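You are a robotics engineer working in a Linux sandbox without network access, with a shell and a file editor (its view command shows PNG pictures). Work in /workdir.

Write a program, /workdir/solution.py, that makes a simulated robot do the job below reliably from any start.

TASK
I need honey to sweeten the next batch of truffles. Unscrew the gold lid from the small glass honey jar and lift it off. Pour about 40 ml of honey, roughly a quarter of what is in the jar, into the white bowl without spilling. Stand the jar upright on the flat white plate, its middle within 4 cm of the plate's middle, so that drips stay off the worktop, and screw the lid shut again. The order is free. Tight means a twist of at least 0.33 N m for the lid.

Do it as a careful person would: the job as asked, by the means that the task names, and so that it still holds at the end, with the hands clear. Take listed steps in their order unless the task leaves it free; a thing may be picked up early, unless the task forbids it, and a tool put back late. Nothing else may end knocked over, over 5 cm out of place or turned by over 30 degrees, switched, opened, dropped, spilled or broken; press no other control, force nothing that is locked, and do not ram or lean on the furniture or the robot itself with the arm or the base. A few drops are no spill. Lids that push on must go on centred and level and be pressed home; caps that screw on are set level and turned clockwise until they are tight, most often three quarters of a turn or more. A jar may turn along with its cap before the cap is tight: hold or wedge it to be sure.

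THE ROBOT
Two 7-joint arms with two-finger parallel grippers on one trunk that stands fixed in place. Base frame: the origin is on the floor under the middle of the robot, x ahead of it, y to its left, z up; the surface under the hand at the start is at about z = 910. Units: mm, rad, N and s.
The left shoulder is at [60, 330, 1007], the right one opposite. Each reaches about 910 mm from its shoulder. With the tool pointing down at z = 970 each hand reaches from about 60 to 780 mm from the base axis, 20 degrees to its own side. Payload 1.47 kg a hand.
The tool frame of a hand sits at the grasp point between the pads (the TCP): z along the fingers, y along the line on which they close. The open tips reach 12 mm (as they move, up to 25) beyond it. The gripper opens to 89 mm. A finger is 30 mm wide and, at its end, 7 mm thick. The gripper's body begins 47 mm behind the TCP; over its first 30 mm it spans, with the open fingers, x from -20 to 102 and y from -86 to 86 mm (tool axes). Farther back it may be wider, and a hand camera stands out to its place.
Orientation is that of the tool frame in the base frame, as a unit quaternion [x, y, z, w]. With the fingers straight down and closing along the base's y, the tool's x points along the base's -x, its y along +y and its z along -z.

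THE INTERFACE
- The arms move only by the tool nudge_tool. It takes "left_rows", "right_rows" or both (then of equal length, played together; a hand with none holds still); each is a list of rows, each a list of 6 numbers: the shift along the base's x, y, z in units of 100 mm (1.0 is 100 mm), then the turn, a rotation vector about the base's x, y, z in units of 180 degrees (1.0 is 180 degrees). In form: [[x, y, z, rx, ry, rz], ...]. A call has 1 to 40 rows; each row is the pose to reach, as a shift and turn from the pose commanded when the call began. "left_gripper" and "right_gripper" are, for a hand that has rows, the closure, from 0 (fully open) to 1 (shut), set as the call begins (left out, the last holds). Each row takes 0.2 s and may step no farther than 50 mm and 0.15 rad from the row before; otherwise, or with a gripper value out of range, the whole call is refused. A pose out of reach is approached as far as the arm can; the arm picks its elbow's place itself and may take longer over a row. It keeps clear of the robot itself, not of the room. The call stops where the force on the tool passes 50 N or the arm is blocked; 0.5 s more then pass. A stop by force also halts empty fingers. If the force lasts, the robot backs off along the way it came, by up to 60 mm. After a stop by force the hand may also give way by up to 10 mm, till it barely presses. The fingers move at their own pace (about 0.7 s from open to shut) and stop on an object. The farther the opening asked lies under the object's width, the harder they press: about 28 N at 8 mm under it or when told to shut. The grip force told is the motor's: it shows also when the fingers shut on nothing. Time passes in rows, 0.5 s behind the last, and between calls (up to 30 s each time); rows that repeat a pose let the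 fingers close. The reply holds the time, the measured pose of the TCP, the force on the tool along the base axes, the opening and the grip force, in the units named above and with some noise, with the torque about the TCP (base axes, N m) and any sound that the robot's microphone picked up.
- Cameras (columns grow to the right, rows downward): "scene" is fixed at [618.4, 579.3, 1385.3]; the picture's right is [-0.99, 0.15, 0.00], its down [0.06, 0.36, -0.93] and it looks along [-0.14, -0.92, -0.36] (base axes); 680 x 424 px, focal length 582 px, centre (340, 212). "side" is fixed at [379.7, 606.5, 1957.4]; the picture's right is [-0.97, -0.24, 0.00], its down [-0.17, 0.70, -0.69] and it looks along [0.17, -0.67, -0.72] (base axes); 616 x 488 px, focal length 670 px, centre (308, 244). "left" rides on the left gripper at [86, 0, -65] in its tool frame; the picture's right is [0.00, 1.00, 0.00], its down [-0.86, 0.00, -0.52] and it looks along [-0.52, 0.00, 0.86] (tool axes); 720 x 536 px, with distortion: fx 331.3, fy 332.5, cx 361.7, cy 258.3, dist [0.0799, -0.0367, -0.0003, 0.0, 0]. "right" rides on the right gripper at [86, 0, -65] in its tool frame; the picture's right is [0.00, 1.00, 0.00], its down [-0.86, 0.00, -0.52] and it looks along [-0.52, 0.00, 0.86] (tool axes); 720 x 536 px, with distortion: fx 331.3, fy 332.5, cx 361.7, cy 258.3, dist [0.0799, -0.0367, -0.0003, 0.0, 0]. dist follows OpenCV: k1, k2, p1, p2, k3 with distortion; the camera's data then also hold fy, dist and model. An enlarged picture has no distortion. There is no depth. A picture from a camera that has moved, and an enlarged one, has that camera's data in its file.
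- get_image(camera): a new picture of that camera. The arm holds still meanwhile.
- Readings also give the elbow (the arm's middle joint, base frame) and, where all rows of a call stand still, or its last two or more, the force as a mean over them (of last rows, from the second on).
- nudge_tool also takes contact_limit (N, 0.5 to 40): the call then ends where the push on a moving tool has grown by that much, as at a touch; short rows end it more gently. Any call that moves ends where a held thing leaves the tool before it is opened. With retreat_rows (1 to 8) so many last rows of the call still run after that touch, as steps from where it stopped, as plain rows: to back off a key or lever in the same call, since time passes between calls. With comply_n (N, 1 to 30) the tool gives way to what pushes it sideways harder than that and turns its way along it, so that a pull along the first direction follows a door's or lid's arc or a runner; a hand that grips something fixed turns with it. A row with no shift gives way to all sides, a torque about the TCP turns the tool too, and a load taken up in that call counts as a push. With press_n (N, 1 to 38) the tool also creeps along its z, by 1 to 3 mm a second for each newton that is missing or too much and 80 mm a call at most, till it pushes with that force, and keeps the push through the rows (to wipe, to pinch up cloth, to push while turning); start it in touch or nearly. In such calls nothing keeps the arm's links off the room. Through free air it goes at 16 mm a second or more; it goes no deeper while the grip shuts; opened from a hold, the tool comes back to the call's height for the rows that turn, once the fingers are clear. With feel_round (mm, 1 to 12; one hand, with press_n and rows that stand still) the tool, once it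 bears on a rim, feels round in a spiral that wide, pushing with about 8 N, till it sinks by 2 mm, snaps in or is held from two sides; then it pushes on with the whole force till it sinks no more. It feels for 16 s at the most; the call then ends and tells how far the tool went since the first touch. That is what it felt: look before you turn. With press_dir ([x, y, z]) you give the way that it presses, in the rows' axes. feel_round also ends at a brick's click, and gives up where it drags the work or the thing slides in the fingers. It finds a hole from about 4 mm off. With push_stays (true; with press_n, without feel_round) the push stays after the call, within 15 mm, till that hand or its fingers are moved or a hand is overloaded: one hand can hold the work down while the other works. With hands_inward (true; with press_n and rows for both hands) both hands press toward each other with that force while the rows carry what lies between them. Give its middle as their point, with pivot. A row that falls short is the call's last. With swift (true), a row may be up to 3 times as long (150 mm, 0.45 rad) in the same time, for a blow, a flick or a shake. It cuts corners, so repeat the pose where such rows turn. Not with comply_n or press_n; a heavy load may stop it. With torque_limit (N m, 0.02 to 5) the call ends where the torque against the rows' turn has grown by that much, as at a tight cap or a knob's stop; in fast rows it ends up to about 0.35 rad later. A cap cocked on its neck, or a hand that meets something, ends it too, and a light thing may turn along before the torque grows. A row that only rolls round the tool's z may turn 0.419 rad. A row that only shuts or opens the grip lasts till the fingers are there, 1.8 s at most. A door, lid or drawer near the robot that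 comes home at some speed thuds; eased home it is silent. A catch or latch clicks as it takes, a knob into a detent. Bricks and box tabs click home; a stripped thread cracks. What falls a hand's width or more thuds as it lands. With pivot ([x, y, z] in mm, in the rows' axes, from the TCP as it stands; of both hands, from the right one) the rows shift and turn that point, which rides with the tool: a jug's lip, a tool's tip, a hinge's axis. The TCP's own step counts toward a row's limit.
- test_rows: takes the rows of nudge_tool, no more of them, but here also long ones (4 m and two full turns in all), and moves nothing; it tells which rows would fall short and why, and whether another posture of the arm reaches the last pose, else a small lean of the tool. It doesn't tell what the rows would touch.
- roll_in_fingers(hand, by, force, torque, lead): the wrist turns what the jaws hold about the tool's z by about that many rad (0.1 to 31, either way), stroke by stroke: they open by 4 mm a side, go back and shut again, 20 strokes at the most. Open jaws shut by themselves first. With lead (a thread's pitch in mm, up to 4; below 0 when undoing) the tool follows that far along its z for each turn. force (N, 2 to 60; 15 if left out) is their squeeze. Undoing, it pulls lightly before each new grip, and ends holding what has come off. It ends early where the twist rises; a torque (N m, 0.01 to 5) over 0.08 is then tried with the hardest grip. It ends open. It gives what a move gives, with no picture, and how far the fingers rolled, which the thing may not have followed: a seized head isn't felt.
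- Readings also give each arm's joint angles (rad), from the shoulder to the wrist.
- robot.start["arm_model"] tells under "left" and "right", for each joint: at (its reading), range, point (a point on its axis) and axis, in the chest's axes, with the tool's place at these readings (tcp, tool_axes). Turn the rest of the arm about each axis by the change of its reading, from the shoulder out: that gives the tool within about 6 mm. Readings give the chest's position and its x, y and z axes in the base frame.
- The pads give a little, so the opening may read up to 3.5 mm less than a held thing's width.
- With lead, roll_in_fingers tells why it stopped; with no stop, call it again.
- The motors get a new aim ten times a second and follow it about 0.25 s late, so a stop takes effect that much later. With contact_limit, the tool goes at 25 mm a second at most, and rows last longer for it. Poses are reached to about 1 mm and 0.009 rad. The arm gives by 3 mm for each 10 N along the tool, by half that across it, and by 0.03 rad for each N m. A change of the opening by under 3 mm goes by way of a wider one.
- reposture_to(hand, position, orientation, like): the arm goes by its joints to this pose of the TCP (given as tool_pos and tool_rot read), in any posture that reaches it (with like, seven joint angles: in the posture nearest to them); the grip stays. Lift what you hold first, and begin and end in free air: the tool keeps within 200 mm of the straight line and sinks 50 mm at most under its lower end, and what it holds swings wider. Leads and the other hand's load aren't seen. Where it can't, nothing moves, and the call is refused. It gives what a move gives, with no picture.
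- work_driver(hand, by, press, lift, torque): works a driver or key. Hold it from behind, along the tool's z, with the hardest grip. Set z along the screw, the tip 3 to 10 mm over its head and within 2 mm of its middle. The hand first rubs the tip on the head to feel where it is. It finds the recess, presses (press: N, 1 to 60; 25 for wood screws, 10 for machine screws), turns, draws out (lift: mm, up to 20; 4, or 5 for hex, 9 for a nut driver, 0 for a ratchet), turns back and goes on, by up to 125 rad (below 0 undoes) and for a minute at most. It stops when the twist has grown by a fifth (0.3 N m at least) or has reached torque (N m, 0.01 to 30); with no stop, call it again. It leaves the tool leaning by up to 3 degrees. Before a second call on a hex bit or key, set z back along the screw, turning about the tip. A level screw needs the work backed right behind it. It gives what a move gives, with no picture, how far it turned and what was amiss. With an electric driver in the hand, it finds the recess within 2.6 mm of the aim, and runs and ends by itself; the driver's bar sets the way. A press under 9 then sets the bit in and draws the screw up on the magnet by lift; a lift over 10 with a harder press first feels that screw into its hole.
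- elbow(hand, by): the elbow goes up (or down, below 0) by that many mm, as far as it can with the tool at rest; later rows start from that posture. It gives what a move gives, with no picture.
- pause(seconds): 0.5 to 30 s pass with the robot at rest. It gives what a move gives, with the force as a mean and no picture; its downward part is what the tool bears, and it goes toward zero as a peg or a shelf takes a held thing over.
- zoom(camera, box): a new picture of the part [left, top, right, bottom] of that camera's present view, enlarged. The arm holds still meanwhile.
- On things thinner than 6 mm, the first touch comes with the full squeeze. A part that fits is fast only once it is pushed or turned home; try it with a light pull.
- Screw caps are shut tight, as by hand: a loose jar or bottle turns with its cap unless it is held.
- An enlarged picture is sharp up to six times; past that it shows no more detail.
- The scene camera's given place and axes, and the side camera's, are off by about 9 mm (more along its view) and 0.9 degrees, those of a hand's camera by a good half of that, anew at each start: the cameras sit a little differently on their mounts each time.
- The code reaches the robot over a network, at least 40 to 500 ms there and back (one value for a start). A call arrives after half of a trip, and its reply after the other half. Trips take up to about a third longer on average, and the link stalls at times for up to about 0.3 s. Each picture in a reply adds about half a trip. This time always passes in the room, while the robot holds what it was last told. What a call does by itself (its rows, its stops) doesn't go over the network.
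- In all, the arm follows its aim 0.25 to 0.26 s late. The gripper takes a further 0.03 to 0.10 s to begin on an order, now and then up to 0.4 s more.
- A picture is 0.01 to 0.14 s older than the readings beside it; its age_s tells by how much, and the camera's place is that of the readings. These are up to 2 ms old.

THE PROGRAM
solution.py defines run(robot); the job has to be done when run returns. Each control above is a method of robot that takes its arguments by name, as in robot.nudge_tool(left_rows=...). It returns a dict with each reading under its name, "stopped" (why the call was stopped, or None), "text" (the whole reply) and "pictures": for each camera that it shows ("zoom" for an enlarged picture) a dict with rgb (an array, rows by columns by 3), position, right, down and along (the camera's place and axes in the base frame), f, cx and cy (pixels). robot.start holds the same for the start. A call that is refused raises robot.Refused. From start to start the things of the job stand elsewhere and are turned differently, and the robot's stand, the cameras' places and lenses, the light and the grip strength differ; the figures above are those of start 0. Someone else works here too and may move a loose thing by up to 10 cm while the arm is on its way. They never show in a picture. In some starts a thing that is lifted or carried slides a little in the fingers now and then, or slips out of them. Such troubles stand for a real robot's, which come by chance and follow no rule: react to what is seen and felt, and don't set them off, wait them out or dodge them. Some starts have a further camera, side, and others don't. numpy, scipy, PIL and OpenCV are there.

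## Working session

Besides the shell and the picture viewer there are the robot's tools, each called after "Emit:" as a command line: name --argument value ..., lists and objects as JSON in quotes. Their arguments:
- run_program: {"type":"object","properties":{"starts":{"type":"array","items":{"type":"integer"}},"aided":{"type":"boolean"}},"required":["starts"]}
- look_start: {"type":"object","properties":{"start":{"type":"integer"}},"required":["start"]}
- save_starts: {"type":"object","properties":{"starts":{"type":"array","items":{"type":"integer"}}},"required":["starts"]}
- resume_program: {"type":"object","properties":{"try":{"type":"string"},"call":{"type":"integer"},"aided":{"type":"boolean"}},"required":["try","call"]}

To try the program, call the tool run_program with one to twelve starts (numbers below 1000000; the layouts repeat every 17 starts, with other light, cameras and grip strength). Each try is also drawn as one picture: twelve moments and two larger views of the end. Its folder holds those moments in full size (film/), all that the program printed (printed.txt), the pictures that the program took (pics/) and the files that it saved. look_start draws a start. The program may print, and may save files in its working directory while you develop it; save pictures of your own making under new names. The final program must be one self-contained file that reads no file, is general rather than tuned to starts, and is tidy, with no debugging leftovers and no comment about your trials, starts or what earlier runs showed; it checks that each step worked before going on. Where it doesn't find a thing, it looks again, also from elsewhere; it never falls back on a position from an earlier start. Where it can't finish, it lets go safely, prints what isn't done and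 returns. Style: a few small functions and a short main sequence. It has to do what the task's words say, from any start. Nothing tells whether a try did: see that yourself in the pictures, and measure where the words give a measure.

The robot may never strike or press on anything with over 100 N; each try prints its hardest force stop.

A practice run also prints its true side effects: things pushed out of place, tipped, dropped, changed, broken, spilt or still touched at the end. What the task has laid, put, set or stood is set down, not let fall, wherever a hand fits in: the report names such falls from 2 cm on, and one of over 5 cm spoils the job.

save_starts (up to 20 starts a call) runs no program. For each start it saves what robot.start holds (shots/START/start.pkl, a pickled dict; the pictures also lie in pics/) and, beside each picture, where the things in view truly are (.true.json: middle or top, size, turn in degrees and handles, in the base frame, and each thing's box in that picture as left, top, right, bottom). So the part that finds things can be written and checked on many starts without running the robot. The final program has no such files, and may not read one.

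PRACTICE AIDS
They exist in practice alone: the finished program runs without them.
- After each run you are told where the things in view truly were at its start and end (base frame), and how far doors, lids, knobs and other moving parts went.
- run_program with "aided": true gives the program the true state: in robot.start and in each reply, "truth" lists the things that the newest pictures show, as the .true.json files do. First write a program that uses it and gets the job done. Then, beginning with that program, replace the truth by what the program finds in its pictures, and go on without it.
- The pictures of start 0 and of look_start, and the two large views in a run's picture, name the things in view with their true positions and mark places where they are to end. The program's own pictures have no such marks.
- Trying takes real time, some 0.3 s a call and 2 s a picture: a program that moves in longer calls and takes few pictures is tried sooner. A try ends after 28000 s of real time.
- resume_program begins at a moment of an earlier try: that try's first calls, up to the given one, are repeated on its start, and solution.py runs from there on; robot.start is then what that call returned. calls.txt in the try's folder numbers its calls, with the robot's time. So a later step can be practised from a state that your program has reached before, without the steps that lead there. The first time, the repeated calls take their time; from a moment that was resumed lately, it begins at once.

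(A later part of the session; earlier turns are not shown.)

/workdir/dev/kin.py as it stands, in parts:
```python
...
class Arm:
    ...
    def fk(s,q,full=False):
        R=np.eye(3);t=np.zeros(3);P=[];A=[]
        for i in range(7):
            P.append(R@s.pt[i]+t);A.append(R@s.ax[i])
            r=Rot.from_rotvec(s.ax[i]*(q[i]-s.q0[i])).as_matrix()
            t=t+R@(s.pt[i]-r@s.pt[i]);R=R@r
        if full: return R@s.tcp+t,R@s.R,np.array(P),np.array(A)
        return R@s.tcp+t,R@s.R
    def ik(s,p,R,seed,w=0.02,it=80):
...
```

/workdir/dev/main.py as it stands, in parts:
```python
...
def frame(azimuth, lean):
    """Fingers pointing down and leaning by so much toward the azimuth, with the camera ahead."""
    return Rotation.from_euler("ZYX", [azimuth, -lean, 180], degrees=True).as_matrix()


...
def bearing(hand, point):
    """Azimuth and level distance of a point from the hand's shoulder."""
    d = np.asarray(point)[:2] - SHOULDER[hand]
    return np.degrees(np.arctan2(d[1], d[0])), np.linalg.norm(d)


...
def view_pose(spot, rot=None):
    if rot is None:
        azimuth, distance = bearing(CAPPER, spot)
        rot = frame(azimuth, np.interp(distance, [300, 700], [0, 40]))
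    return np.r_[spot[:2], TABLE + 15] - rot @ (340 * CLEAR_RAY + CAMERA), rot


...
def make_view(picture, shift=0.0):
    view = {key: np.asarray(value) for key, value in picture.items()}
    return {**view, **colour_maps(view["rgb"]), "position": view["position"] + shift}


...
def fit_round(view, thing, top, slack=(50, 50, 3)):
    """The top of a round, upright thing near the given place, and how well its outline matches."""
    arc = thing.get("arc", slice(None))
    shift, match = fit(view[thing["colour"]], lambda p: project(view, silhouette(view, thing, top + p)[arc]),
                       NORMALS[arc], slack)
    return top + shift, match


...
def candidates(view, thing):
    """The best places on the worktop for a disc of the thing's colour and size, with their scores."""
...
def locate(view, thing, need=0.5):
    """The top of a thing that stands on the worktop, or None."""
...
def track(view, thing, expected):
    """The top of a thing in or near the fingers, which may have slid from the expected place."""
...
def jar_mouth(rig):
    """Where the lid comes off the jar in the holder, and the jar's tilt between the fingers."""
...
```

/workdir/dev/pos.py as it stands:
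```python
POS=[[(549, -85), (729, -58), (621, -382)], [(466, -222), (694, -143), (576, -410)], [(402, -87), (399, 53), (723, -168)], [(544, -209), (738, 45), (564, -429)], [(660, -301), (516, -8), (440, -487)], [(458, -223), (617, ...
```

```bash
cd /workdir; sed -n 325,345p dev/main.py; cat dev/dbg.py; cat dev/r4.py; cat dev/rep.sh; cat dev/mont.py; ls dev; ls runs | wc -l
```

```text
        self.do("nudge_tool", **{hand + "_rows": [[0.0] * 6], hand + "_gripper": closure})

    def release(self, hand):
        self.grip(hand, 0)
        self.shift(hand, -75 * self.pose(hand)[1][:, 2])

    def holds(self, hand):
        return self.state[hand + "_grasp_force"] > 8 and 48 < self.state[hand + "_width"] < 75

    def lean(self):
        return np.degrees(np.arccos(min(1.0, -self.pose(CAPPER)[1][2, 2])))

    def look(self, hand=CAPPER):
        picture = self.robot.get_image(camera=hand)["pictures"][hand]
        return make_view(picture, self.pose(hand)[1] @ self.camera_shift[hand])


# Finding things

def views(rig, hint, pose_for=view_pose):
    """Pictures of the place where a thing was last seen, of its surroundings and of all the worktop."""

import pickle as _pk
np.set_printoptions(precision=1, suppress=True, linewidth=220)
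_f = open('log.txt', 'w', buffering=1)
def log(*a): print('   #', *a, file=_f)
_n = [0]
class _Proxy:
    def __init__(s, robot): s._r = robot; s.start = robot.start; s.Refused = robot.Refused
    def __getattr__(s, control):
        def call(**args):
            o = getattr(s._r, control)(**args); _n[0] += 1
            a = {k: (len(v) if 'rows' in k else v) for k, v in args.items() if k not in ('position', 'orientation', 'like')}
            t = f"[{_n[0]}] t{o.get('t')} {control} {a}"
            if control in ('get_image', 'zoom'):
                p = list(o['pictures'].values())[0]
                cv2.imwrite(f'v{_n[0]:03d}.png', p['rgb'][..., ::-1])
                _pk.dump(({k: v for k, v in p.items() if k != 'rgb'}, {k: v for k, v in s._last.items() if k not in ('pictures', 'arm_model')}), open(f'v{_n[0]:03d}.pkl', 'wb'))
                print(t, *[f"{x['name']} {x['centre']} tilt {x.get('tilt')} yaw {x.get('yaw')};" for x in o.get('truth', []) if x['name'] in ('lid', 'honey jar', 'cereal bowl') and 'centre' in x], file=_f); return o
            if 'left_tool_pos' not in o:
                print(t, o['text'], file=_f); return o
            s._last = o
            for h in ('left', 'right'):
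                t += f"\n      {h[0].upper()} p{o[h+'_tool_pos']} F{o.get(h+'_mean force', o[h+'_ft_force'])} T{o[h+'_ft_torque']} w{o[h+'_width']} g{o[h+'_grasp_force']} q{np.round(o[h+'_joint angles'],1)}"
            extra = [l for l in o['text'].split('\n') if l and not l.startswith(('t:', 'left_', 'right_', 'chest', 'head')) and 'joints allow' not in l]
            print(t, *extra, sep='\n      ', file=_f)
            return o
        return call
_init = Rig.__init__
def _init2(self, robot):
    p = _Proxy(robot); p._last = robot.start; _init(self, p)
Rig.__init__ = _init2

def _wrap(name, show):
    f = globals()[name]
    def g(*a, **k):
        try: r = f(*a, **k)
        except Failure as e:
            log(name, 'FAILURE', e); raise
        log(name, show(a, r)); return r
    globals()[name] = g
_nm = lambda a: a[1]['name']
_wrap('locate', lambda a, r: f"{_nm(a)} {r}")
_wrap('fit_round', lambda a, r: f"{_nm(a)} {r[0]} match {r[1]:.2f}")
_wrap('fit_sides', lambda a, r: f"{r[0]} tilt {r[1]:.1f}")
for _k in ('calibrate_camera', 'clear_spot', 'weigh', 'jar_mouth', 'grips_fast', 'tighten', 'present_jar', 'seat_lid', 'unscrew', 'pick_jar', 'hand_over', 'locate_fallen', 'carry', 'stand_up'):
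    _wrap(_k, lambda a, r: r)
def _step(name):
    f = globals()[name]
    def g(rig):
        try: f(rig)
        except (Failure, rig.robot.Refused) as e:
            log('STEP', name, 'FAILED', e); print(f'[{_n[0]}] retry {name}: {e}'); raise
        log('STEP', name, 'done')
    globals()[name] = g
for _k in ('get_ready', 'open_jar', 'pour', 'close_jar', 'place_jar', 'let_go'): _step(_k)

def _resume(robot):
    rig = Rig.__new__(Rig); rig.robot = _Proxy(robot); rig.robot._last = robot.start; rig.state = robot.start
    rig.camera_shift = {CAPPER: np.zeros(3), HOLDER: np.zeros(3)}
    rig.come_off = Rotation.from_quat([0.047, 0.999, 0.002, 0.003]).as_matrix(); rig.work = np.array([440., -180, 1171])
    rig.seen = dict(lid=np.array([440., -180, 1009]), bowl=np.array([754., -77, 978]), plate=np.array([469., -379, 930]))
    return rig
def run(robot):
    rig = _resume(robot)
    attempt(rig, place_jar, "stand the jar on the plate")
    attempt(rig, let_go, "let go")
for d in "$@"; do echo "== $d"; cat $d/printed.txt; grep -h "leant\|weigh\|FAIL\|rolled\|heard\|left the tool\|fit_sides\|went since" $d/log.txt | sed 's/.*fit_sides.*tilt/tilt/; s/ *# //; s/^ *//; s/fingers //; s/\(weigh [0-9]*\..\).*/\1/; s/the right tool went since the first touch:/feel/' | cut -c1-110 | tr '\n' '|'; echo; done
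import sys,cv2,numpy as np
def mont(files,out,cols,w=None):
    ims=[cv2.imread(f) for f in files]
    w=w or ims[0].shape[1]
    h=max(int(i.shape[0]*w/i.shape[1]) for i in ims)
    T=[]
    for f,i in zip(files,ims):
        r=cv2.resize(i,(w,int(i.shape[0]*w/i.shape[1])),interpolation=cv2.INTER_AREA)
        t=np.zeros((h,w,3),np.uint8);t[:r.shape[0]]=r
        cv2.putText(t,f[-34:],(3,14),0,0.45,(0,255,0),1)
        T.append(t)
    while len(T)%cols:T.append(np.zeros((h,w,3),np.uint8))
    cv2.imwrite(out,np.vstack([np.hstack(T[i:i+cols]) for i in range(0,len(T),cols)]))
if __name__=='__main__':
    mont(sys.argv[4:],sys.argv[1],int(sys.argv[2]),int(sys.argv[3]))
crop.py
dbg.py
e1.py
e2.py
e3.py
e4.py
e5.py
e6.py
e7.py
f1.py
fz.py
fz2.py
h1.py
h2.py
h3.py
h4.py
h5.py
h6.py
h7.py
h8.py
h9.pkl
h9.py
ik2.py
ik3.py
ik4.py
ik5.py
ik6.py
ik7.py
ik8.py
inhand.py
kin.py
lib.py
m.png
m1.png
m2.png
main.py
main_v1.py
main_v2.py
main_v3.py
main_v4.py
main_v5.py
main_v6.py
main_v7.py
mont.py
ov.py
p1.py
p2.py
pos.py
r1.py
r2.py
r3.py
r4.py
rep.sh
see.py
t2.py
t3.py
t4.py
t5.py
t_see.py
tl.py
undef.py
x1.py
x2.py
x3.py
113
```

```bash
cd /workdir; python dev/mont.py dev/m.png 3 520 runs/031_start105/pics/047_right.png runs/031_start105/pics/055_right.png runs/031_start105/pics/064_right.png runs/031_start105/film/*  2>&1 | tail -2; ls runs/031_start105/film; python dev/mont.py dev/m.png 2 720 runs/031_start105/pics/047_right.png runs/031_start105/pics/055_right.png runs/031_start105/pics/064_right.png runs/031_start105/pics/107_right.png
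```

```text
00_0s.png
01_11s.png
02_30s.png
03_42s.png
04_62s.png
05_94s.png
06_115s.png
07_131s.png
08_184s.png
09_232s.png
10_277s.png
11_296s.png
```

View /workdir/dev/m.png

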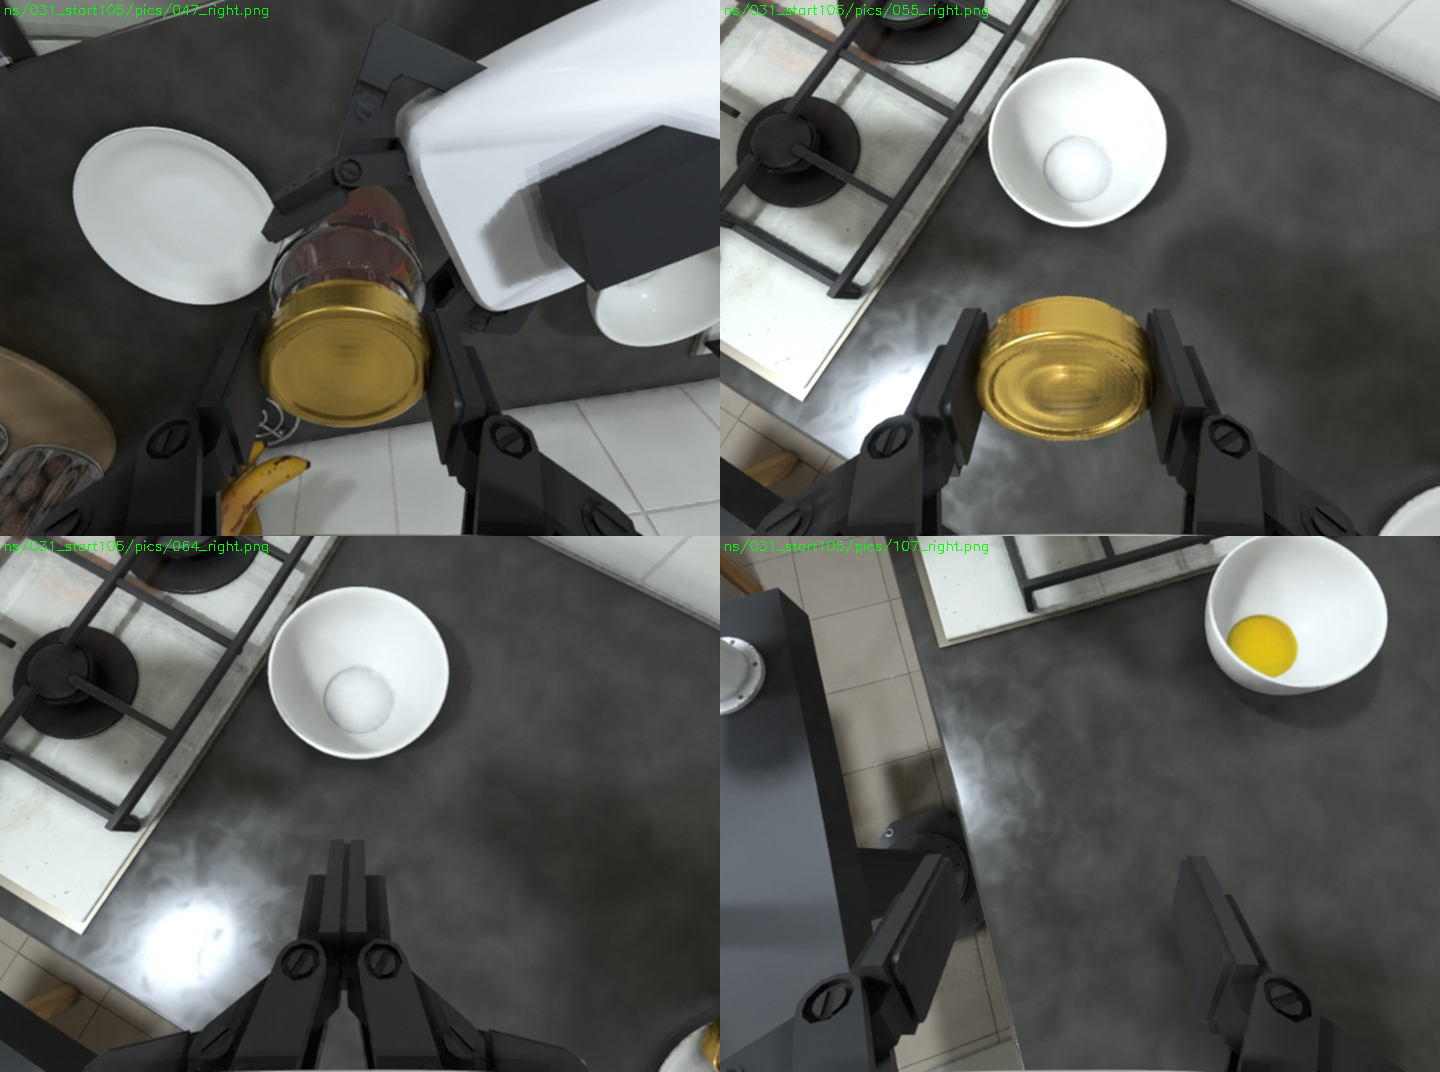

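```bash
cd /workdir; cat dev/kin.py; sed -n 1,60p dev/ik7.py; cat runs/031_start105/pics/010_right.json; ls runs | tail -30 | tr '\n' ' '
```

```text
import numpy as np, pickle
from scipy.spatial.transform import Rotation as Rot
from scipy.optimize import least_squares
S=pickle.load(open('/workdir/shots/0/start.pkl','rb'))
class Arm:
    def __init__(s,hand,st=S):
        m=st['arm_model'][hand]; s.q0=np.array(m['at']); s.lim=np.array(m['range'])
        s.pt=np.array(m['point'])+st['chest position']; s.ax=np.array(m['axis']); s.ax/=np.linalg.norm(s.ax,axis=1)[:,None]
        s.tcp=np.array(m['tcp'])+st['chest position']; s.R=Rot.from_matrix(np.array(m['tool_axes']).T).as_matrix()
    def fk(s,q,full=False):
        R=np.eye(3);t=np.zeros(3);P=[];A=[]
        for i in range(7):
            P.append(R@s.pt[i]+t);A.append(R@s.ax[i])
            r=Rot.from_rotvec(s.ax[i]*(q[i]-s.q0[i])).as_matrix()
            t=t+R@(s.pt[i]-r@s.pt[i]);R=R@r
        if full: return R@s.tcp+t,R@s.R,np.array(P),np.array(A)
        return R@s.tcp+t,R@s.R
    def ik(s,p,R,seed,w=0.02,it=80):
        q=np.array(seed,float)
        for k in range(it):
            pp,RR,P,A=s.fk(q,True)
            e=np.r_[(p-pp)/300,Rot.from_matrix(R@RR.T).as_rotvec()]
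            if np.abs(e).max()<2e-4: break
            J=np.vstack([np.cross(A,pp-P).T/300,A.T])
            d=J.T@np.linalg.solve(J@J.T+1e-3*np.eye(6),e)
            d*=min(1,0.3/np.abs(d).max())
            q=np.clip(q+d,s.lim[:,0]+.02,s.lim[:,1]-.02)
        return q,np.abs(e).max()
def side(az,tilt=0,up=False):
    z=np.array([np.cos(az)*np.cos(tilt),np.sin(az)*np.cos(tilt),-np.sin(tilt)])
    y=np.array([-np.sin(az),np.cos(az),0])*(-1 if up else 1)
    return np.c_[np.cross(y,z),y,z]
if __name__=='__main__':
    np.set_printoptions(precision=2,suppress=True,linewidth=200)
    L=Arm('left');rng=np.random.default_rng(0)
    print(side(0))
    for p in ([450,-50,1110],[480,-100,1110]):
      for az in (-30,-45,-60,-75,-90):
        sols=[]
        for k in range(30):
            seed=np.r_[rng.uniform(0,1.2),rng.uniform(-.5,.8),rng.uniform(-.5,.5),rng.uniform(.5,1.5),rng.uniform(-3,3),rng.uniform(-1.5,2),rng.uniform(-3,3)]
            q,e=L.ik(np.array(p,float),side(np.radians(az)),seed)
            if e<1e-3: sols.append(q)
        print(p,az,len(sols))
        for q in sols[:5]:
            _,_,P,_=L.fk(q,True);print('   ',q,P[3].round(),P[4].round())
import sys; sys.path.insert(0,'dev')
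from kin import *
import main as M
from pos import POS
from scipy.spatial.transform import Slerp
np.set_printoptions(precision=1,suppress=True,linewidth=200)
Rr=Arm('right')
CAB={0:680,1:680,2:630,3:680,4:580,5:680,6:680,7:580,8:630,9:680,10:680,11:680,12:630,13:630,14:680,15:680,16:630}
def boxd(p,n):
    y=-525 if n==7 else -425
    d=np.maximum(0,[CAB[n]-p[0],p[1]-y,1346-p[2]]);return np.linalg.norm(d)
def clear(q,n):
    p,R,P,A=Rr.fk(q,True)
    pts=[(p-R[:,2]*s,42) for s in (200,250,280)]+[(P[4],62)]+[(P[4]+(P[3]+[0,0,77]-P[4])*s,50) for s in (.2,.4)]
    return min(boxd(a,n)-r for a,r in pts)
def path(q,p0,R0,p1,R1,n):
    tw=Rot.from_matrix(R1@R0.T).as_rotvec();worst=0;c=999
    for s in np.linspace(0,1,15)[1:]:
        q,e=Rr.ik(p0+s*(p1-p0),Rot.from_rotvec(tw*s).as_matrix()@R0,q,it=100);worst=max(worst,e);c=min(c,clear(q,n))
    return q,worst,c
class G: pass
for az,lean in ((72,42),(72,55),(65,55)):
  print(az,lean)
  for n,(jar,bowl,plate) in enumerate(POS):
    w=np.array([440,-180,1171.]) 
    p0,R0=w+[0,0,63],M.UPRIGHT
    q,e=Rr.ik(p0,R0,[0.4,-0.1,0,1.4,0,1.9,0.],it=200)
    W=M.frame(az,lean)
    p1,_=M.view_pose(np.array([min(bowl[0],560),bowl[1]]),W);p2,_=M.view_pose(np.array(bowl),W)
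    if lean==42: p1=p2
    q,e1,c1=path(q,p0,R0,p1,W,n);q,e2,c2=path(q,p1,W,p2,W,n)
    P=Rr.fk(q,True)[2]
    print(n,bowl,p2.round(),q,'%.3f %.3f'%(e1,e2),round(c1),round(c2),P[3].round(),P[4].round())
{"position": [626.1, -177.4, 1138.2], "right": [0.2554, -0.9668, -0.0038], "down": [-0.8251, -0.22, 0.5204], "along": [-0.5039, -0.1297, -0.854], "f": 331.3, "cx": 361.7, "cy": 258.3, "fy": 332.5, "dist": [0.0799, -0.0367, -0.0003, 0.0, 0], "model": "radial", "age_s": 0.044}028_start63 029_start69 029_start71 029_start72 029_start73 029_start74 029_start76 029_start77 029_start78 029_start79 029_start81 029_start82 029_start83 030_start102 030_start103 030_start104 030_start106 030_start107 030_start109 030_start111 030_start114 030_start115 030_start116 030_start117 030_start118 031_start105 031_start108 031_start110 031_start112 031_start113 
```

```bash
cd /workdir; cat > dev/ik9.py <<'EOF'
import sys; sys.path.insert(0,'dev')
from kin import *
import main as M
np.set_printoptions(precision=1,suppress=True,linewidth=200)
Rr=Arm('right'); print(Rr.lim.T)
def path(q,p0,R0,p1,R1):
    tw=Rot.from_matrix(R1@R0.T).as_rotvec();worst=0
    for s in np.linspace(0,1,15)[1:]:
        q,e=Rr.ik(p0+s*(p1-p0),Rot.from_rotvec(tw*s).as_matrix()@R0,q,it=100);worst=max(worst,e)
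    return q,worst
for off in (0,30,60,90,-30,-60,-90):
  print('off',off)
  for spot in ((420,-300),(540,-300),(540,-240),(500,-140),(440,-60),(420,-180)):
    top=np.r_[spot,924.]
    az=M.bearing('right',top)[0]
    p0,R0=M.view_pose(top)
    q,e=Rr.ik(p0,R0,[0.1,-0.5,0.1,2.1,0,1.2,0.],it=200)
    out=[]
    for lean in (0,55,-38,45,0):
        R=M.frame(az+off,lean);p=top+[0,0,15]
        q,e=path(q,p0,R0,p,R);p0,R0=p,R
        P=Rr.fk(q,True)[2]
        if lean in(55,-38): out.append(f'{lean}: e{e:.3f} q{q} elb{P[3].round()} wr{P[4].round()}')
    print('  ',spot,*out)
EOF
python dev/ik9.py
```

```text
[[-3.1 -2.  -3.1 -0.1 -3.1 -1.7 -3.1]
 [ 3.1  2.1  3.1  3.2  3.1  3.1  3.1]]
off 0
   (420, -300) 55: e0.145 q[ 0.2 -0.6 -0.   3.1  0.2 -0.4 -0.1] elb[ -62. -354. 1278.] wr[ 194. -308. 1041.] -38: e0.034 q[-0.2  0.2  0.3  1.9 -0.   1.7  0. ] elb[ 178. -335. 1280.] wr[ 512. -296. 1180.]
   (540, -300) 55: e0.000 q[ 0.1 -0.1 -0.   2.8  0.  -0.6 -0. ] elb[  90. -329. 1303.] wr[ 295. -315. 1018.] -38: e0.000 q[ 0.   0.7  0.   1.2 -0.   1.9  0. ] elb[ 282. -320. 1204.] wr[ 632. -295. 1180.]
   (540, -240) 55: e0.000 q[ 0.3 -0.1 -0.1  2.8  0.  -0.6 -0. ] elb[  96. -325. 1302.] wr[ 298. -284. 1018.] -38: e0.000 q[ 0.1  0.7  0.2  1.1 -0.1  2.   0.1] elb[ 289. -304. 1195.] wr[ 631. -228. 1180.]
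   (500, -140) 55: e0.000 q[ 0.7 -0.1 -0.3  2.8  0.1 -0.6 -0.1] elb[  89. -325. 1303.] wr[ 273. -233. 1018.] -38: e0.000 q[ 0.1  0.7  0.4  1.2 -0.2  2.   0.2] elb[ 281. -279. 1200.] wr[ 590. -114. 1180.]
   (440, -60) 55: e0.000 q[ 1.1 -0.1 -0.5  2.9  0.1 -0.6 -0.1] elb[  84. -334. 1304.] wr[ 234. -193. 1019.] -38: e0.000 q[ 0.2  0.7  0.6  1.3 -0.2  1.9  0.2] elb[ 266. -254. 1208.] wr[ 525.  -19. 1179.]
   (420, -180) 55: e0.000 q[ 0.6 -0.4 -0.1  3.1  0.2 -0.5 -0.2] elb[   5. -376. 1296.] wr[ 189. -262. 1019.] -38: e0.000 q[ 0.1  0.3  0.4  1.7 -0.1  1.8  0.1] elb[ 202. -300. 1267.] wr[ 508. -150. 1180.]
off 30
   (420, -300) 55: e0.000 q[ 0.6 -0.9 -0.8  3.1  0.5  0.  -1.3] elb[ -92. -485. 1211.] wr[ 202. -363. 1062.] -38: e0.000 q[ 0.1  0.2  0.1  1.9 -0.2  1.7 -0.3] elb[ 161. -311. 1286.] wr[ 485. -227. 1178.]
   (540, -300) 55: e0.000 q[ 0.3 -0.2 -0.3  2.5  1.7  0.5 -2.1] elb[  60. -349. 1304.] wr[ 356. -346. 1115.] -38: e0.000 q[ 0.2  0.6 -0.1  1.3 -0.2  1.8 -0.4] elb[ 262. -285. 1221.] wr[ 604. -222. 1177.]
   (540, -240) 55: e0.000 q[ 0.3 -0.2 -0.2  2.5  1.7  0.5 -2.1] elb[  69. -339. 1304.] wr[ 363. -308. 1114.] -38: e0.000 q[ 0.3  0.6  0.   1.3 -0.3  1.9 -0.4] elb[ 263. -265. 1215.] wr[ 595. -156. 1177.]
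   (500, -140) 55: e0.000 q[ 0.4 -0.2 -0.1  2.5  1.7  0.5 -2.1] elb[  62. -337. 1305.] wr[ 342. -245. 1114.] -38: e0.000 q[ 0.4  0.6  0.1  1.3 -0.3  1.8 -0.3] elb[ 243. -235. 1222.] wr[ 537.  -48. 1178.]
   (440, -60) 55: e0.000 q[ 0.6 -0.2 -0.1  2.6  1.7  0.5 -2.1] elb[  51. -342. 1304.] wr[ 307. -196. 1114.] -38: e0.000 q[ 0.6  0.5  0.3  1.4 -0.3  1.8 -0.3] elb[ 218. -214. 1231.] wr[ 459.   35. 1178.]
   (420, -180) 55: e0.000 q[ 1.1 -0.8 -0.8  2.9  1.1  0.  -1.8] elb[  14. -510. 1240.] wr[ 243. -289. 1093.] -38: e0.000 q[ 0.3  0.3  0.3  1.8 -0.3  1.7 -0.3] elb[ 180. -281. 1275.] wr[ 461.  -93. 1179.]
off 60
   (420, -300) 55: e0.000 q[ 0.6 -0.6 -0.9  2.7  0.7  0.8 -2. ] elb[ -33. -438. 1269.] wr[ 277. -438. 1104.] -38: e0.000 q[ 0.3  0.   0.1  2.1 -0.4  1.5 -0.6] elb[ 119. -308. 1298.] wr[ 424. -188. 1172.]
   (540, -300) 55: e0.000 q[ 0.   0.  -0.3  2.3  1.2  1.1 -2.2] elb[ 118. -345. 1299.] wr[ 406. -431. 1117.] -38: e0.000 q[ 0.4  0.4 -0.1  1.6 -0.4  1.6 -0.7] elb[ 216. -276. 1255.] wr[ 543. -182. 1169.]
   (540, -240) 55: e0.000 q[ 0.   0.  -0.2  2.3  1.2  1.  -2.2] elb[ 125. -338. 1297.] wr[ 422. -387. 1116.] -38: e0.000 q[ 0.4  0.4 -0.   1.6 -0.5  1.6 -0.7] elb[ 216. -260. 1251.] wr[ 528. -123. 1169.]
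   (500, -140) 55: e0.000 q[ 0.2  0.  -0.1  2.3  1.2  1.  -2.2] elb[ 118. -326. 1299.] wr[ 418. -309. 1116.] -38: e0.000 q[ 0.5  0.4  0.1  1.6 -0.5  1.6 -0.7] elb[ 197. -240. 1256.] wr[ 465.  -30. 1170.]
   (440, -60) 55: e0.000 q[ 0.3 -0.  -0.1  2.4  1.2  1.1 -2.2] elb[ 106. -318. 1301.] wr[ 395. -242. 1117.] -38: e0.000 q[ 0.6  0.4  0.3  1.7 -0.5  1.6 -0.6] elb[ 175. -227. 1262.] wr[ 385.   39. 1171.]
   (420, -180) 55: e0.000 q[ 0.5 -0.3 -0.6  2.6  1.   1.  -2.2] elb[  37. -377. 1300.] wr[ 334. -348. 1115.] -38: e0.000 q[ 0.5  0.1  0.2  2.  -0.5  1.5 -0.6] elb[ 134. -281. 1291.] wr[ 390.  -72. 1172.]
off 90
   (420, -300) 55: e0.000 q[ 0.4 -0.  -0.9  2.3  0.8  1.5 -2.4] elb[ 103. -353. 1301.] wr[ 384. -473. 1127.] -38: e0.000 q[ 0.4 -0.2  0.1  2.4 -0.6  1.3 -0.9] elb[  60. -327. 1305.] wr[ 351. -190. 1162.]
   (540, -300) 55: e0.000 q[-0.1  0.3 -0.3  1.9  0.9  1.5 -2.3] elb[ 199. -357. 1269.] wr[ 496. -475. 1124.] -38: e0.000 q[ 0.5  0.2 -0.1  2.  -0.6  1.3 -1. ] elb[ 158. -289. 1285.] wr[ 468. -184. 1159.]
   (540, -240) 55: e0.000 q[-0.1  0.3 -0.2  1.9  0.9  1.5 -2.3] elb[ 205. -346. 1266.] wr[ 517. -420. 1123.] -38: e0.000 q[ 0.5  0.2 -0.1  1.9 -0.7  1.3 -1. ] elb[ 159. -277. 1283.] wr[ 455. -134. 1159.]
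   (500, -140) 55: e0.000 q[ 0.1  0.3 -0.1  1.9  0.9  1.5 -2.3] elb[ 199. -322. 1270.] wr[ 517. -320. 1123.] -38: e0.000 q[ 0.6  0.2  0.1  2.  -0.7  1.3 -1. ] elb[ 143. -266. 1286.] wr[ 395.  -56. 1159.]
   (440, -60) 55: e0.000 q[ 0.2  0.3 -0.   2.   0.9  1.5 -2.3] elb[ 186. -301. 1275.] wr[ 495. -232. 1123.] -38: e0.000 q[ 0.7  0.1  0.2  2.  -0.7  1.3 -1. ] elb[ 124. -261. 1289.] wr[ 321.   -0. 1160.]
   (420, -180) 55: e0.000 q[ 0.4  0.1 -0.5  2.2  0.8  1.5 -2.4] elb[ 132. -326. 1296.] wr[ 439. -356. 1127.] -38: e0.000 q[ 0.5 -0.1  0.2  2.3 -0.6  1.3 -0.9] elb[  77. -308. 1303.] wr[ 319.  -96. 1161.]
off -30
   (420, -300) 55: e0.000 q[-0.5 -0.9  0.9  3.1 -0.4  0.   1.2] elb[-117. -200. 1208.] wr[ 193. -271. 1058.] -38: e0.000 q[-0.   0.2 -0.   1.9  0.2  1.7  0.3] elb[ 163. -335. 1286.] wr[ 496. -361. 1178.]
   (540, -300) 55: e0.000 q[-0.2 -0.2  0.4  2.5 -1.7  0.4  2.1] elb[  58. -309. 1304.] wr[ 352. -278. 1115.] -38: e0.000 q[-0.1  0.6  0.1  1.3  0.2  1.8  0.4] elb[ 266. -353. 1221.] wr[ 613. -370. 1176.]
   (540, -240) 55: e0.000 q[-0.1 -0.2  0.4  2.5 -1.7  0.5  2.1] elb[  63. -309. 1304.] wr[ 351. -241. 1115.] -38: e0.000 q[-0.1  0.6  0.2  1.3  0.2  1.8  0.4] elb[ 274. -333. 1214.] wr[ 621. -303. 1176.]
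   (500, -140) 55: e0.000 q[-0.2 -0.2  0.7  2.5 -1.7  0.4  2.2] elb[  39. -292. 1302.] wr[ 316. -182. 1115.] -38: e0.000 q[0.1 0.6 0.3 1.3 0.1 1.8 0.5] elb[ 265. -299. 1221.] wr[ 594. -185. 1175.]
   (440, -60) 55: e0.000 q[-0.6 -0.7  1.2  2.6 -1.2 -0.1  1.9] elb[ -61. -187. 1238.] wr[ 260. -149. 1101.] -38: e0.000 q[0.3 0.5 0.3 1.4 0.1 1.8 0.5] elb[ 244. -262. 1231.] wr[ 541.  -84. 1176.]
   (420, -180) 55: e0.000 q[-0.3 -0.9  1.   3.  -0.3 -0.1  1.1] elb[-117. -221. 1220.] wr[ 193. -220. 1055.] -38: e0.000 q[0.1 0.3 0.1 1.8 0.2 1.7 0.4] elb[ 186. -307. 1276.] wr[ 512. -218. 1177.]
off -60
   (420, -300) 55: e0.000 q[-0.5 -0.6  1.   2.7 -0.7  0.7  1.9] elb[ -57. -224. 1260.] wr[ 254. -187. 1101.] -38: e0.000 q[-0.2  0.  -0.   2.1  0.4  1.5  0.6] elb[ 122. -343. 1298.] wr[ 443. -409. 1172.]
   (540, -300) 55: e0.000 q[ 0.1  0.   0.3  2.3 -1.2  1.1  2.2] elb[ 116. -308. 1299.] wr[ 390. -187. 1116.] -38: e0.000 q[-0.3  0.4  0.1  1.6  0.4  1.6  0.7] elb[ 220. -367. 1255.] wr[ 557. -418. 1168.]
   (540, -240) 55: e0.000 q[ 0.2  0.   0.4  2.3 -1.2  1.1  2.2] elb[ 119. -301. 1297.] wr[ 377. -146. 1116.] -38: e0.000 q[-0.2  0.4  0.2  1.6  0.4  1.6  0.8] elb[ 230. -354. 1250.] wr[ 571. -356. 1167.]
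   (500, -140) 55: e0.000 q[ 0.2  0.   0.6  2.3 -1.2  1.1  2.2] elb[ 105. -292. 1299.] wr[ 321.  -84. 1117.] -38: e0.000 q[-0.1  0.4  0.3  1.6  0.4  1.5  0.8] elb[ 225. -328. 1254.] wr[ 556. -248. 1167.]
   (440, -60) 55: e0.000 q[ 0.2 -0.   0.8  2.4 -1.2  1.   2.2] elb[  82. -288. 1301.] wr[ 253.  -43. 1117.] -38: e0.000 q[-0.   0.4  0.5  1.7  0.3  1.5  0.8] elb[ 215. -308. 1260.] wr[ 517. -155. 1166.]
   (420, -180) 55: e0.000 q[-0.3 -0.6  1.1  2.7 -0.7  0.7  1.9] elb[ -63. -238. 1262.] wr[ 227. -123. 1101.] -38: e0.000 q[-0.1  0.1  0.2  2.   0.4  1.5  0.6] elb[ 148. -325. 1291.] wr[ 475. -280. 1171.]
off -90
   (420, -300) 55: e0.000 q[-0.4 -0.   1.   2.3 -0.8  1.5  2.4] elb[  98. -299. 1301.] wr[ 356. -135. 1127.] -38: e0.000 q[-0.3 -0.2  0.   2.4  0.6  1.3  0.9] elb[  62. -330. 1305.] wr[ 370. -419. 1163.]
   (540, -300) 55: e0.000 q[ 0.2  0.3  0.3  1.9 -0.9  1.5  2.4] elb[ 196. -289. 1268.] wr[ 475. -132. 1124.] -38: e0.000 q[-0.4  0.2  0.2  2.   0.6  1.3  1. ] elb[ 162. -361. 1285.] wr[ 483. -424. 1158.]
   (540, -240) 55: e0.000 q[ 0.3  0.4  0.3  1.9 -1.   1.5  2.3] elb[ 197. -274. 1265.] wr[ 455.  -81. 1124.] -38: e0.000 q[-0.3  0.2  0.3  1.9  0.6  1.2  1. ] elb[ 170. -354. 1282.] wr[ 498. -371. 1158.]
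   (500, -140) 55: e0.000 q[ 0.4  0.3  0.5  1.9 -1.   1.6  2.4] elb[ 185. -256. 1267.] wr[ 384.   -4. 1126.] -38: e0.000 q[-0.2  0.2  0.4  2.   0.6  1.2  1. ] elb[ 166. -335. 1285.] wr[ 488. -277. 1157.]
   (440, -60) 55: e0.000 q[ 0.4  0.3  0.7  2.  -1.   1.6  2.4] elb[ 171. -245. 1270.] wr[ 300.   49. 1127.] -38: e0.000 q[-0.2  0.2  0.5  2.   0.6  1.2  1. ] elb[ 156. -320. 1289.] wr[ 457. -197. 1158.]
   (420, -180) 55: e0.000 q[-0.1  0.1  1.   2.2 -0.9  1.5  2.5] elb[ 130. -295. 1294.] wr[ 311.  -43. 1129.] -38: e0.000 q[-0.2 -0.1  0.2  2.3  0.7  1.3  0.9] elb[  88. -322. 1303.] wr[ 409. -309. 1162.]
```

```bash
cd /workdir; cat > dev/rebuild.py <<'EOF'
"""Rebuild the Rig's knowledge from a run's pictures."""
import sys, json, glob; sys.path.insert(0,'dev')
import main as M, numpy as np, cv2
def load(f):
    p=json.load(open(f[:-4]+'.json')); p['rgb']=cv2.imread(f)[...,::-1].copy(); return p
def tool(p):
    y=np.array(p['right']); d=np.array(p['down']); a=np.array(p['along'])
    s,c=0.5176,0.8556
    x=-c*d-s*a; z=-s*d+c*a
    R=np.c_[x,y,z]; return np.array(p['position'])-R@M.CAMERA,R
if __name__=='__main__':
    d=sys.argv[1]
    fs=sorted(f for f in glob.glob(d+'/pics/*.png') if '000_' not in f)
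    rows,seen=[],[]
    for f in fs[1:4]:
        p=load(f); spot=M.locate(M.make_view(p),M.LID)
        rows.append(np.c_[np.eye(3)[:,:2],-tool(p)[1]]); seen.append(spot-M.UP*(M.TABLE+99))
    cs=np.linalg.lstsq(np.vstack(rows),np.hstack(seen),rcond=None)[0][2:]
    i=[k for k,f in enumerate(fs) if 'left' in f][0]
    p=load(fs[i-1]); pos,R=tool(p); top=M.track(M.make_view(p,R@cs),M.LID,pos); come=R
    pl=load(fs[i]); hs=np.zeros(3)
    class G:
        def pose(s,h): return tool(pl)
        def look(s,h): return M.make_view(pl,tool(pl)[1]@hs)
    for _ in range(2): hs=hs+(top-M.jar_mouth(G())[0])@tool(pl)[1]
    st={}
    for th in (M.BOWL,M.PLATE):
        for f in fs[4:7]:
            p=load(f); t=M.locate(M.make_view(p,tool(p)[1]@cs),th)
            if t is not None: st.setdefault(th['name'],t.round(1).tolist())
    from scipy.spatial.transform import Rotation as Ro
    w=tool(pl)[0]
    print('STATE =',dict(cs=cs.round(2).tolist(),hs=hs.round(2).tolist(),come=Ro.from_matrix(come).as_quat().round(4).tolist(),work=[round(w[0],-1),round(w[1],-1),1171.],**st))
EOF
python dev/rebuild.py runs/031_start105 | sed 's/np.float64//g'; cat dev/pos.py
```

```text
POS=[[(549, -85), (729, -58), (621, -382)], [(466, -222), (694, -143), (576, -410)], [(402, -87), (399, 53), (723, -168)], [(544, -209), (738, 45), (564, -429)], [(660, -301), (516, -8), (440, -487)], [(458, -223), (617, -114), (540, -480)], [(532, -170), (552, 23), (612, -373)], [(335, -434), (626, -335), (440, -592)], [(678, -222), (669, -22), (444, -423)], [(703, -160), (524, -163), (495, -429)], [(622, -242), (480, -29), (588, -415)], [(730, -232), (594, -33), (540, -483)], [(447, -173), (754, -77), (469, -379)], [(647, -144), (486, 33), (536, -353)], [(443, -270), (578, -52), (540, -458)], [(725, -85), (477, -50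), (583, -388)], [(690, -237), (682, -45), (445, -353)]]Traceback (most recent call last):
  File "/workdir/dev/rebuild.py", line 17, in <module>
    rows.append(np.c_[np.eye(3)[:,:2],-tool(p)[1]]); seen.append(spot-M.UP*(M.TABLE+99))
                                                                 ~~~~^~~~~~~~~~~~~~~~~~
TypeError: unsupported operand type(s) for -: 'NoneType' and 'float'
```

```bash
cd /workdir; head -28 runs/031_start105/calls.txt | tr '\n' ';'; python - <<'EOF'
import sys; sys.path.insert(0,'dev')
from rebuild import *
for n in (6,10,12,15,17,20,25,27):
    p=load(f'runs/031_start105/pics/{n:03d}_right.png'); v=M.make_view(p)
    print(n,tool(p)[0].round(),[M.locate(v,t) for t in (M.LID,M.BOWL,M.PLATE)])
EOF
```

```text
1 5.8 s reposture_to;2 9.6 s reposture_to;3 10.9 s nudge_tool;4 11.2 s get_image;5 14.1 s nudge_tool;6 16.0 s nudge_tool;7 16.5 s get_image;8 18.6 s nudge_tool;9 19.1 s get_image;10 22.0 s nudge_tool;11 22.3 s get_image;12 25.9 s nudge_tool;13 26.4 s get_image;14 30.1 s nudge_tool;15 30.5 s get_image;16 32.0 s nudge_tool;17 33.6 s nudge_tool;18 35.7 s nudge_tool;19 36.0 s get_image;20 38.4 s nudge_tool;21 38.8 s get_image;22 42.1 s nudge_tool;23 42.5 s get_image;24 44.9 s nudge_tool;25 46.8 s nudge_tool;26 48.9 s nudge_tool;27 51.9 s nudge_tool;28 52.4 s get_image;6 [ 466. -237. 1173.] [array([ 541.54775172, -202.36520432, 1001.56361167]), None, array([ 560.71617039, -423.39641058,  918.51817266])]
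10 [ 543. -199. 1073.] [array([ 536.98049985, -204.47678819, 1000.94348547]), None, None]
12 [ 542. -200. 1076.] [array([ 537.40893954, -212.92446152, 1000.5910989 ]), None, None]
15 [ 542. -201. 1072.] [None, None, None]
17 [ 591.  -31. 1128.] [None, array([736.45823295,  52.6911931 , 969.45542906]), None]
20 [ 475. -417. 1170.] [array([ 545.5500911 , -199.2970666 , 1001.26838589]), None, array([ 564.83812302, -420.80673455,  921.12645756])]
25 [ 458. -222. 1175.] [array([ 541.11125324, -202.65072253, 1001.6760391 ]), None, array([ 560.36474986, -423.62440122,  918.28455154])]
27 [ 544. -206. 1061.] [array([ 536.75773368, -204.22760017, 1000.67728423]), None, None]
```

```bash
cd /workdir; python - <<'EOF'
s=open('dev/rebuild.py').read()
s=s.replace("        rows.append(np.c_","        if spot is None: continue\n        rows.append(np.c_")
open('dev/rebuild.py','w').write(s)
EOF
python dev/rebuild.py runs/031_start105 | sed 's/np.float64//g'; python dev/mont.py dev/m.png 2 720 runs/031_start105/pics/012_right.png runs/031_start105/pics/015_right.png
```

```text
STATE = {'cs': [5.55, 5.52, -8.25], 'hs': [-1.35, -4.14, 7.17], 'come': [0.1273, 0.9918, 0.0064, 0.0038], 'work': [(540.0), (-240.0), 1171.0], 'bowl': [738.3, 47.4, 979.3], 'plate': [565.7, -426.6, 930.8]}
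```

View /workdir/dev/m.png

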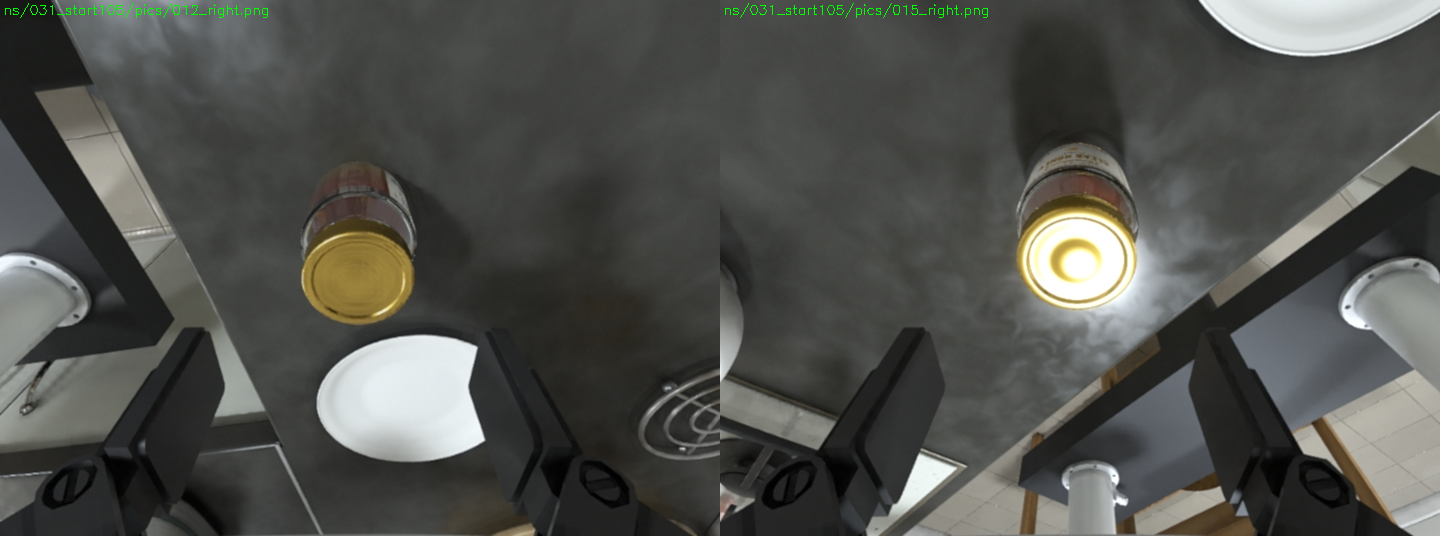

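```bash
cd /workdir; python - <<'EOF'
import sys; sys.path.insert(0,'dev')
from rebuild import *
p=load('runs/031_start105/pics/015_right.png'); v=M.make_view(p)
for g,s in M.candidates(v,M.LID): print(g,s,M.fit_round(v,M.LID,g))
print(M.track(v,M.LID,np.array([544,-209,1009.])), M.fit_round(v,M.LID,np.array([545,-205,1001.])))
c=lambda a:cv2.resize(a[150:350,260:460],None,fx=2.4,fy=2.4,interpolation=cv2.INTER_NEAREST)
g=lambda a:cv2.cvtColor((np.clip(a,0,1)*255).astype(np.uint8),cv2.COLOR_GRAY2BGR)
cv2.imwrite('dev/m.png',np.hstack([c(p['rgb'][...,::-1]),c(g(v['gold']*2.5)),c(g(v['is_gold']))]))
EOF
```

```text
[ 551. -209. 1009.] 0.99160326 (array([ 543.35075403, -198.47059482,  991.30703974]), np.float64(0.4722222222222222))
[ 548. -182. 1009.] 0.2132049 (array([ 548.147774  , -180.99225636, 1006.94388551]), 0.0)
[ 578. -206. 1009.] 0.18149734 (array([ 578., -206., 1009.]), 0.0)
[ 544.56885528 -200.22311753  999.77969325] (array([ 544.5662638 , -200.24617058,  999.80276659]), np.float64(0.8333333333333334))
```

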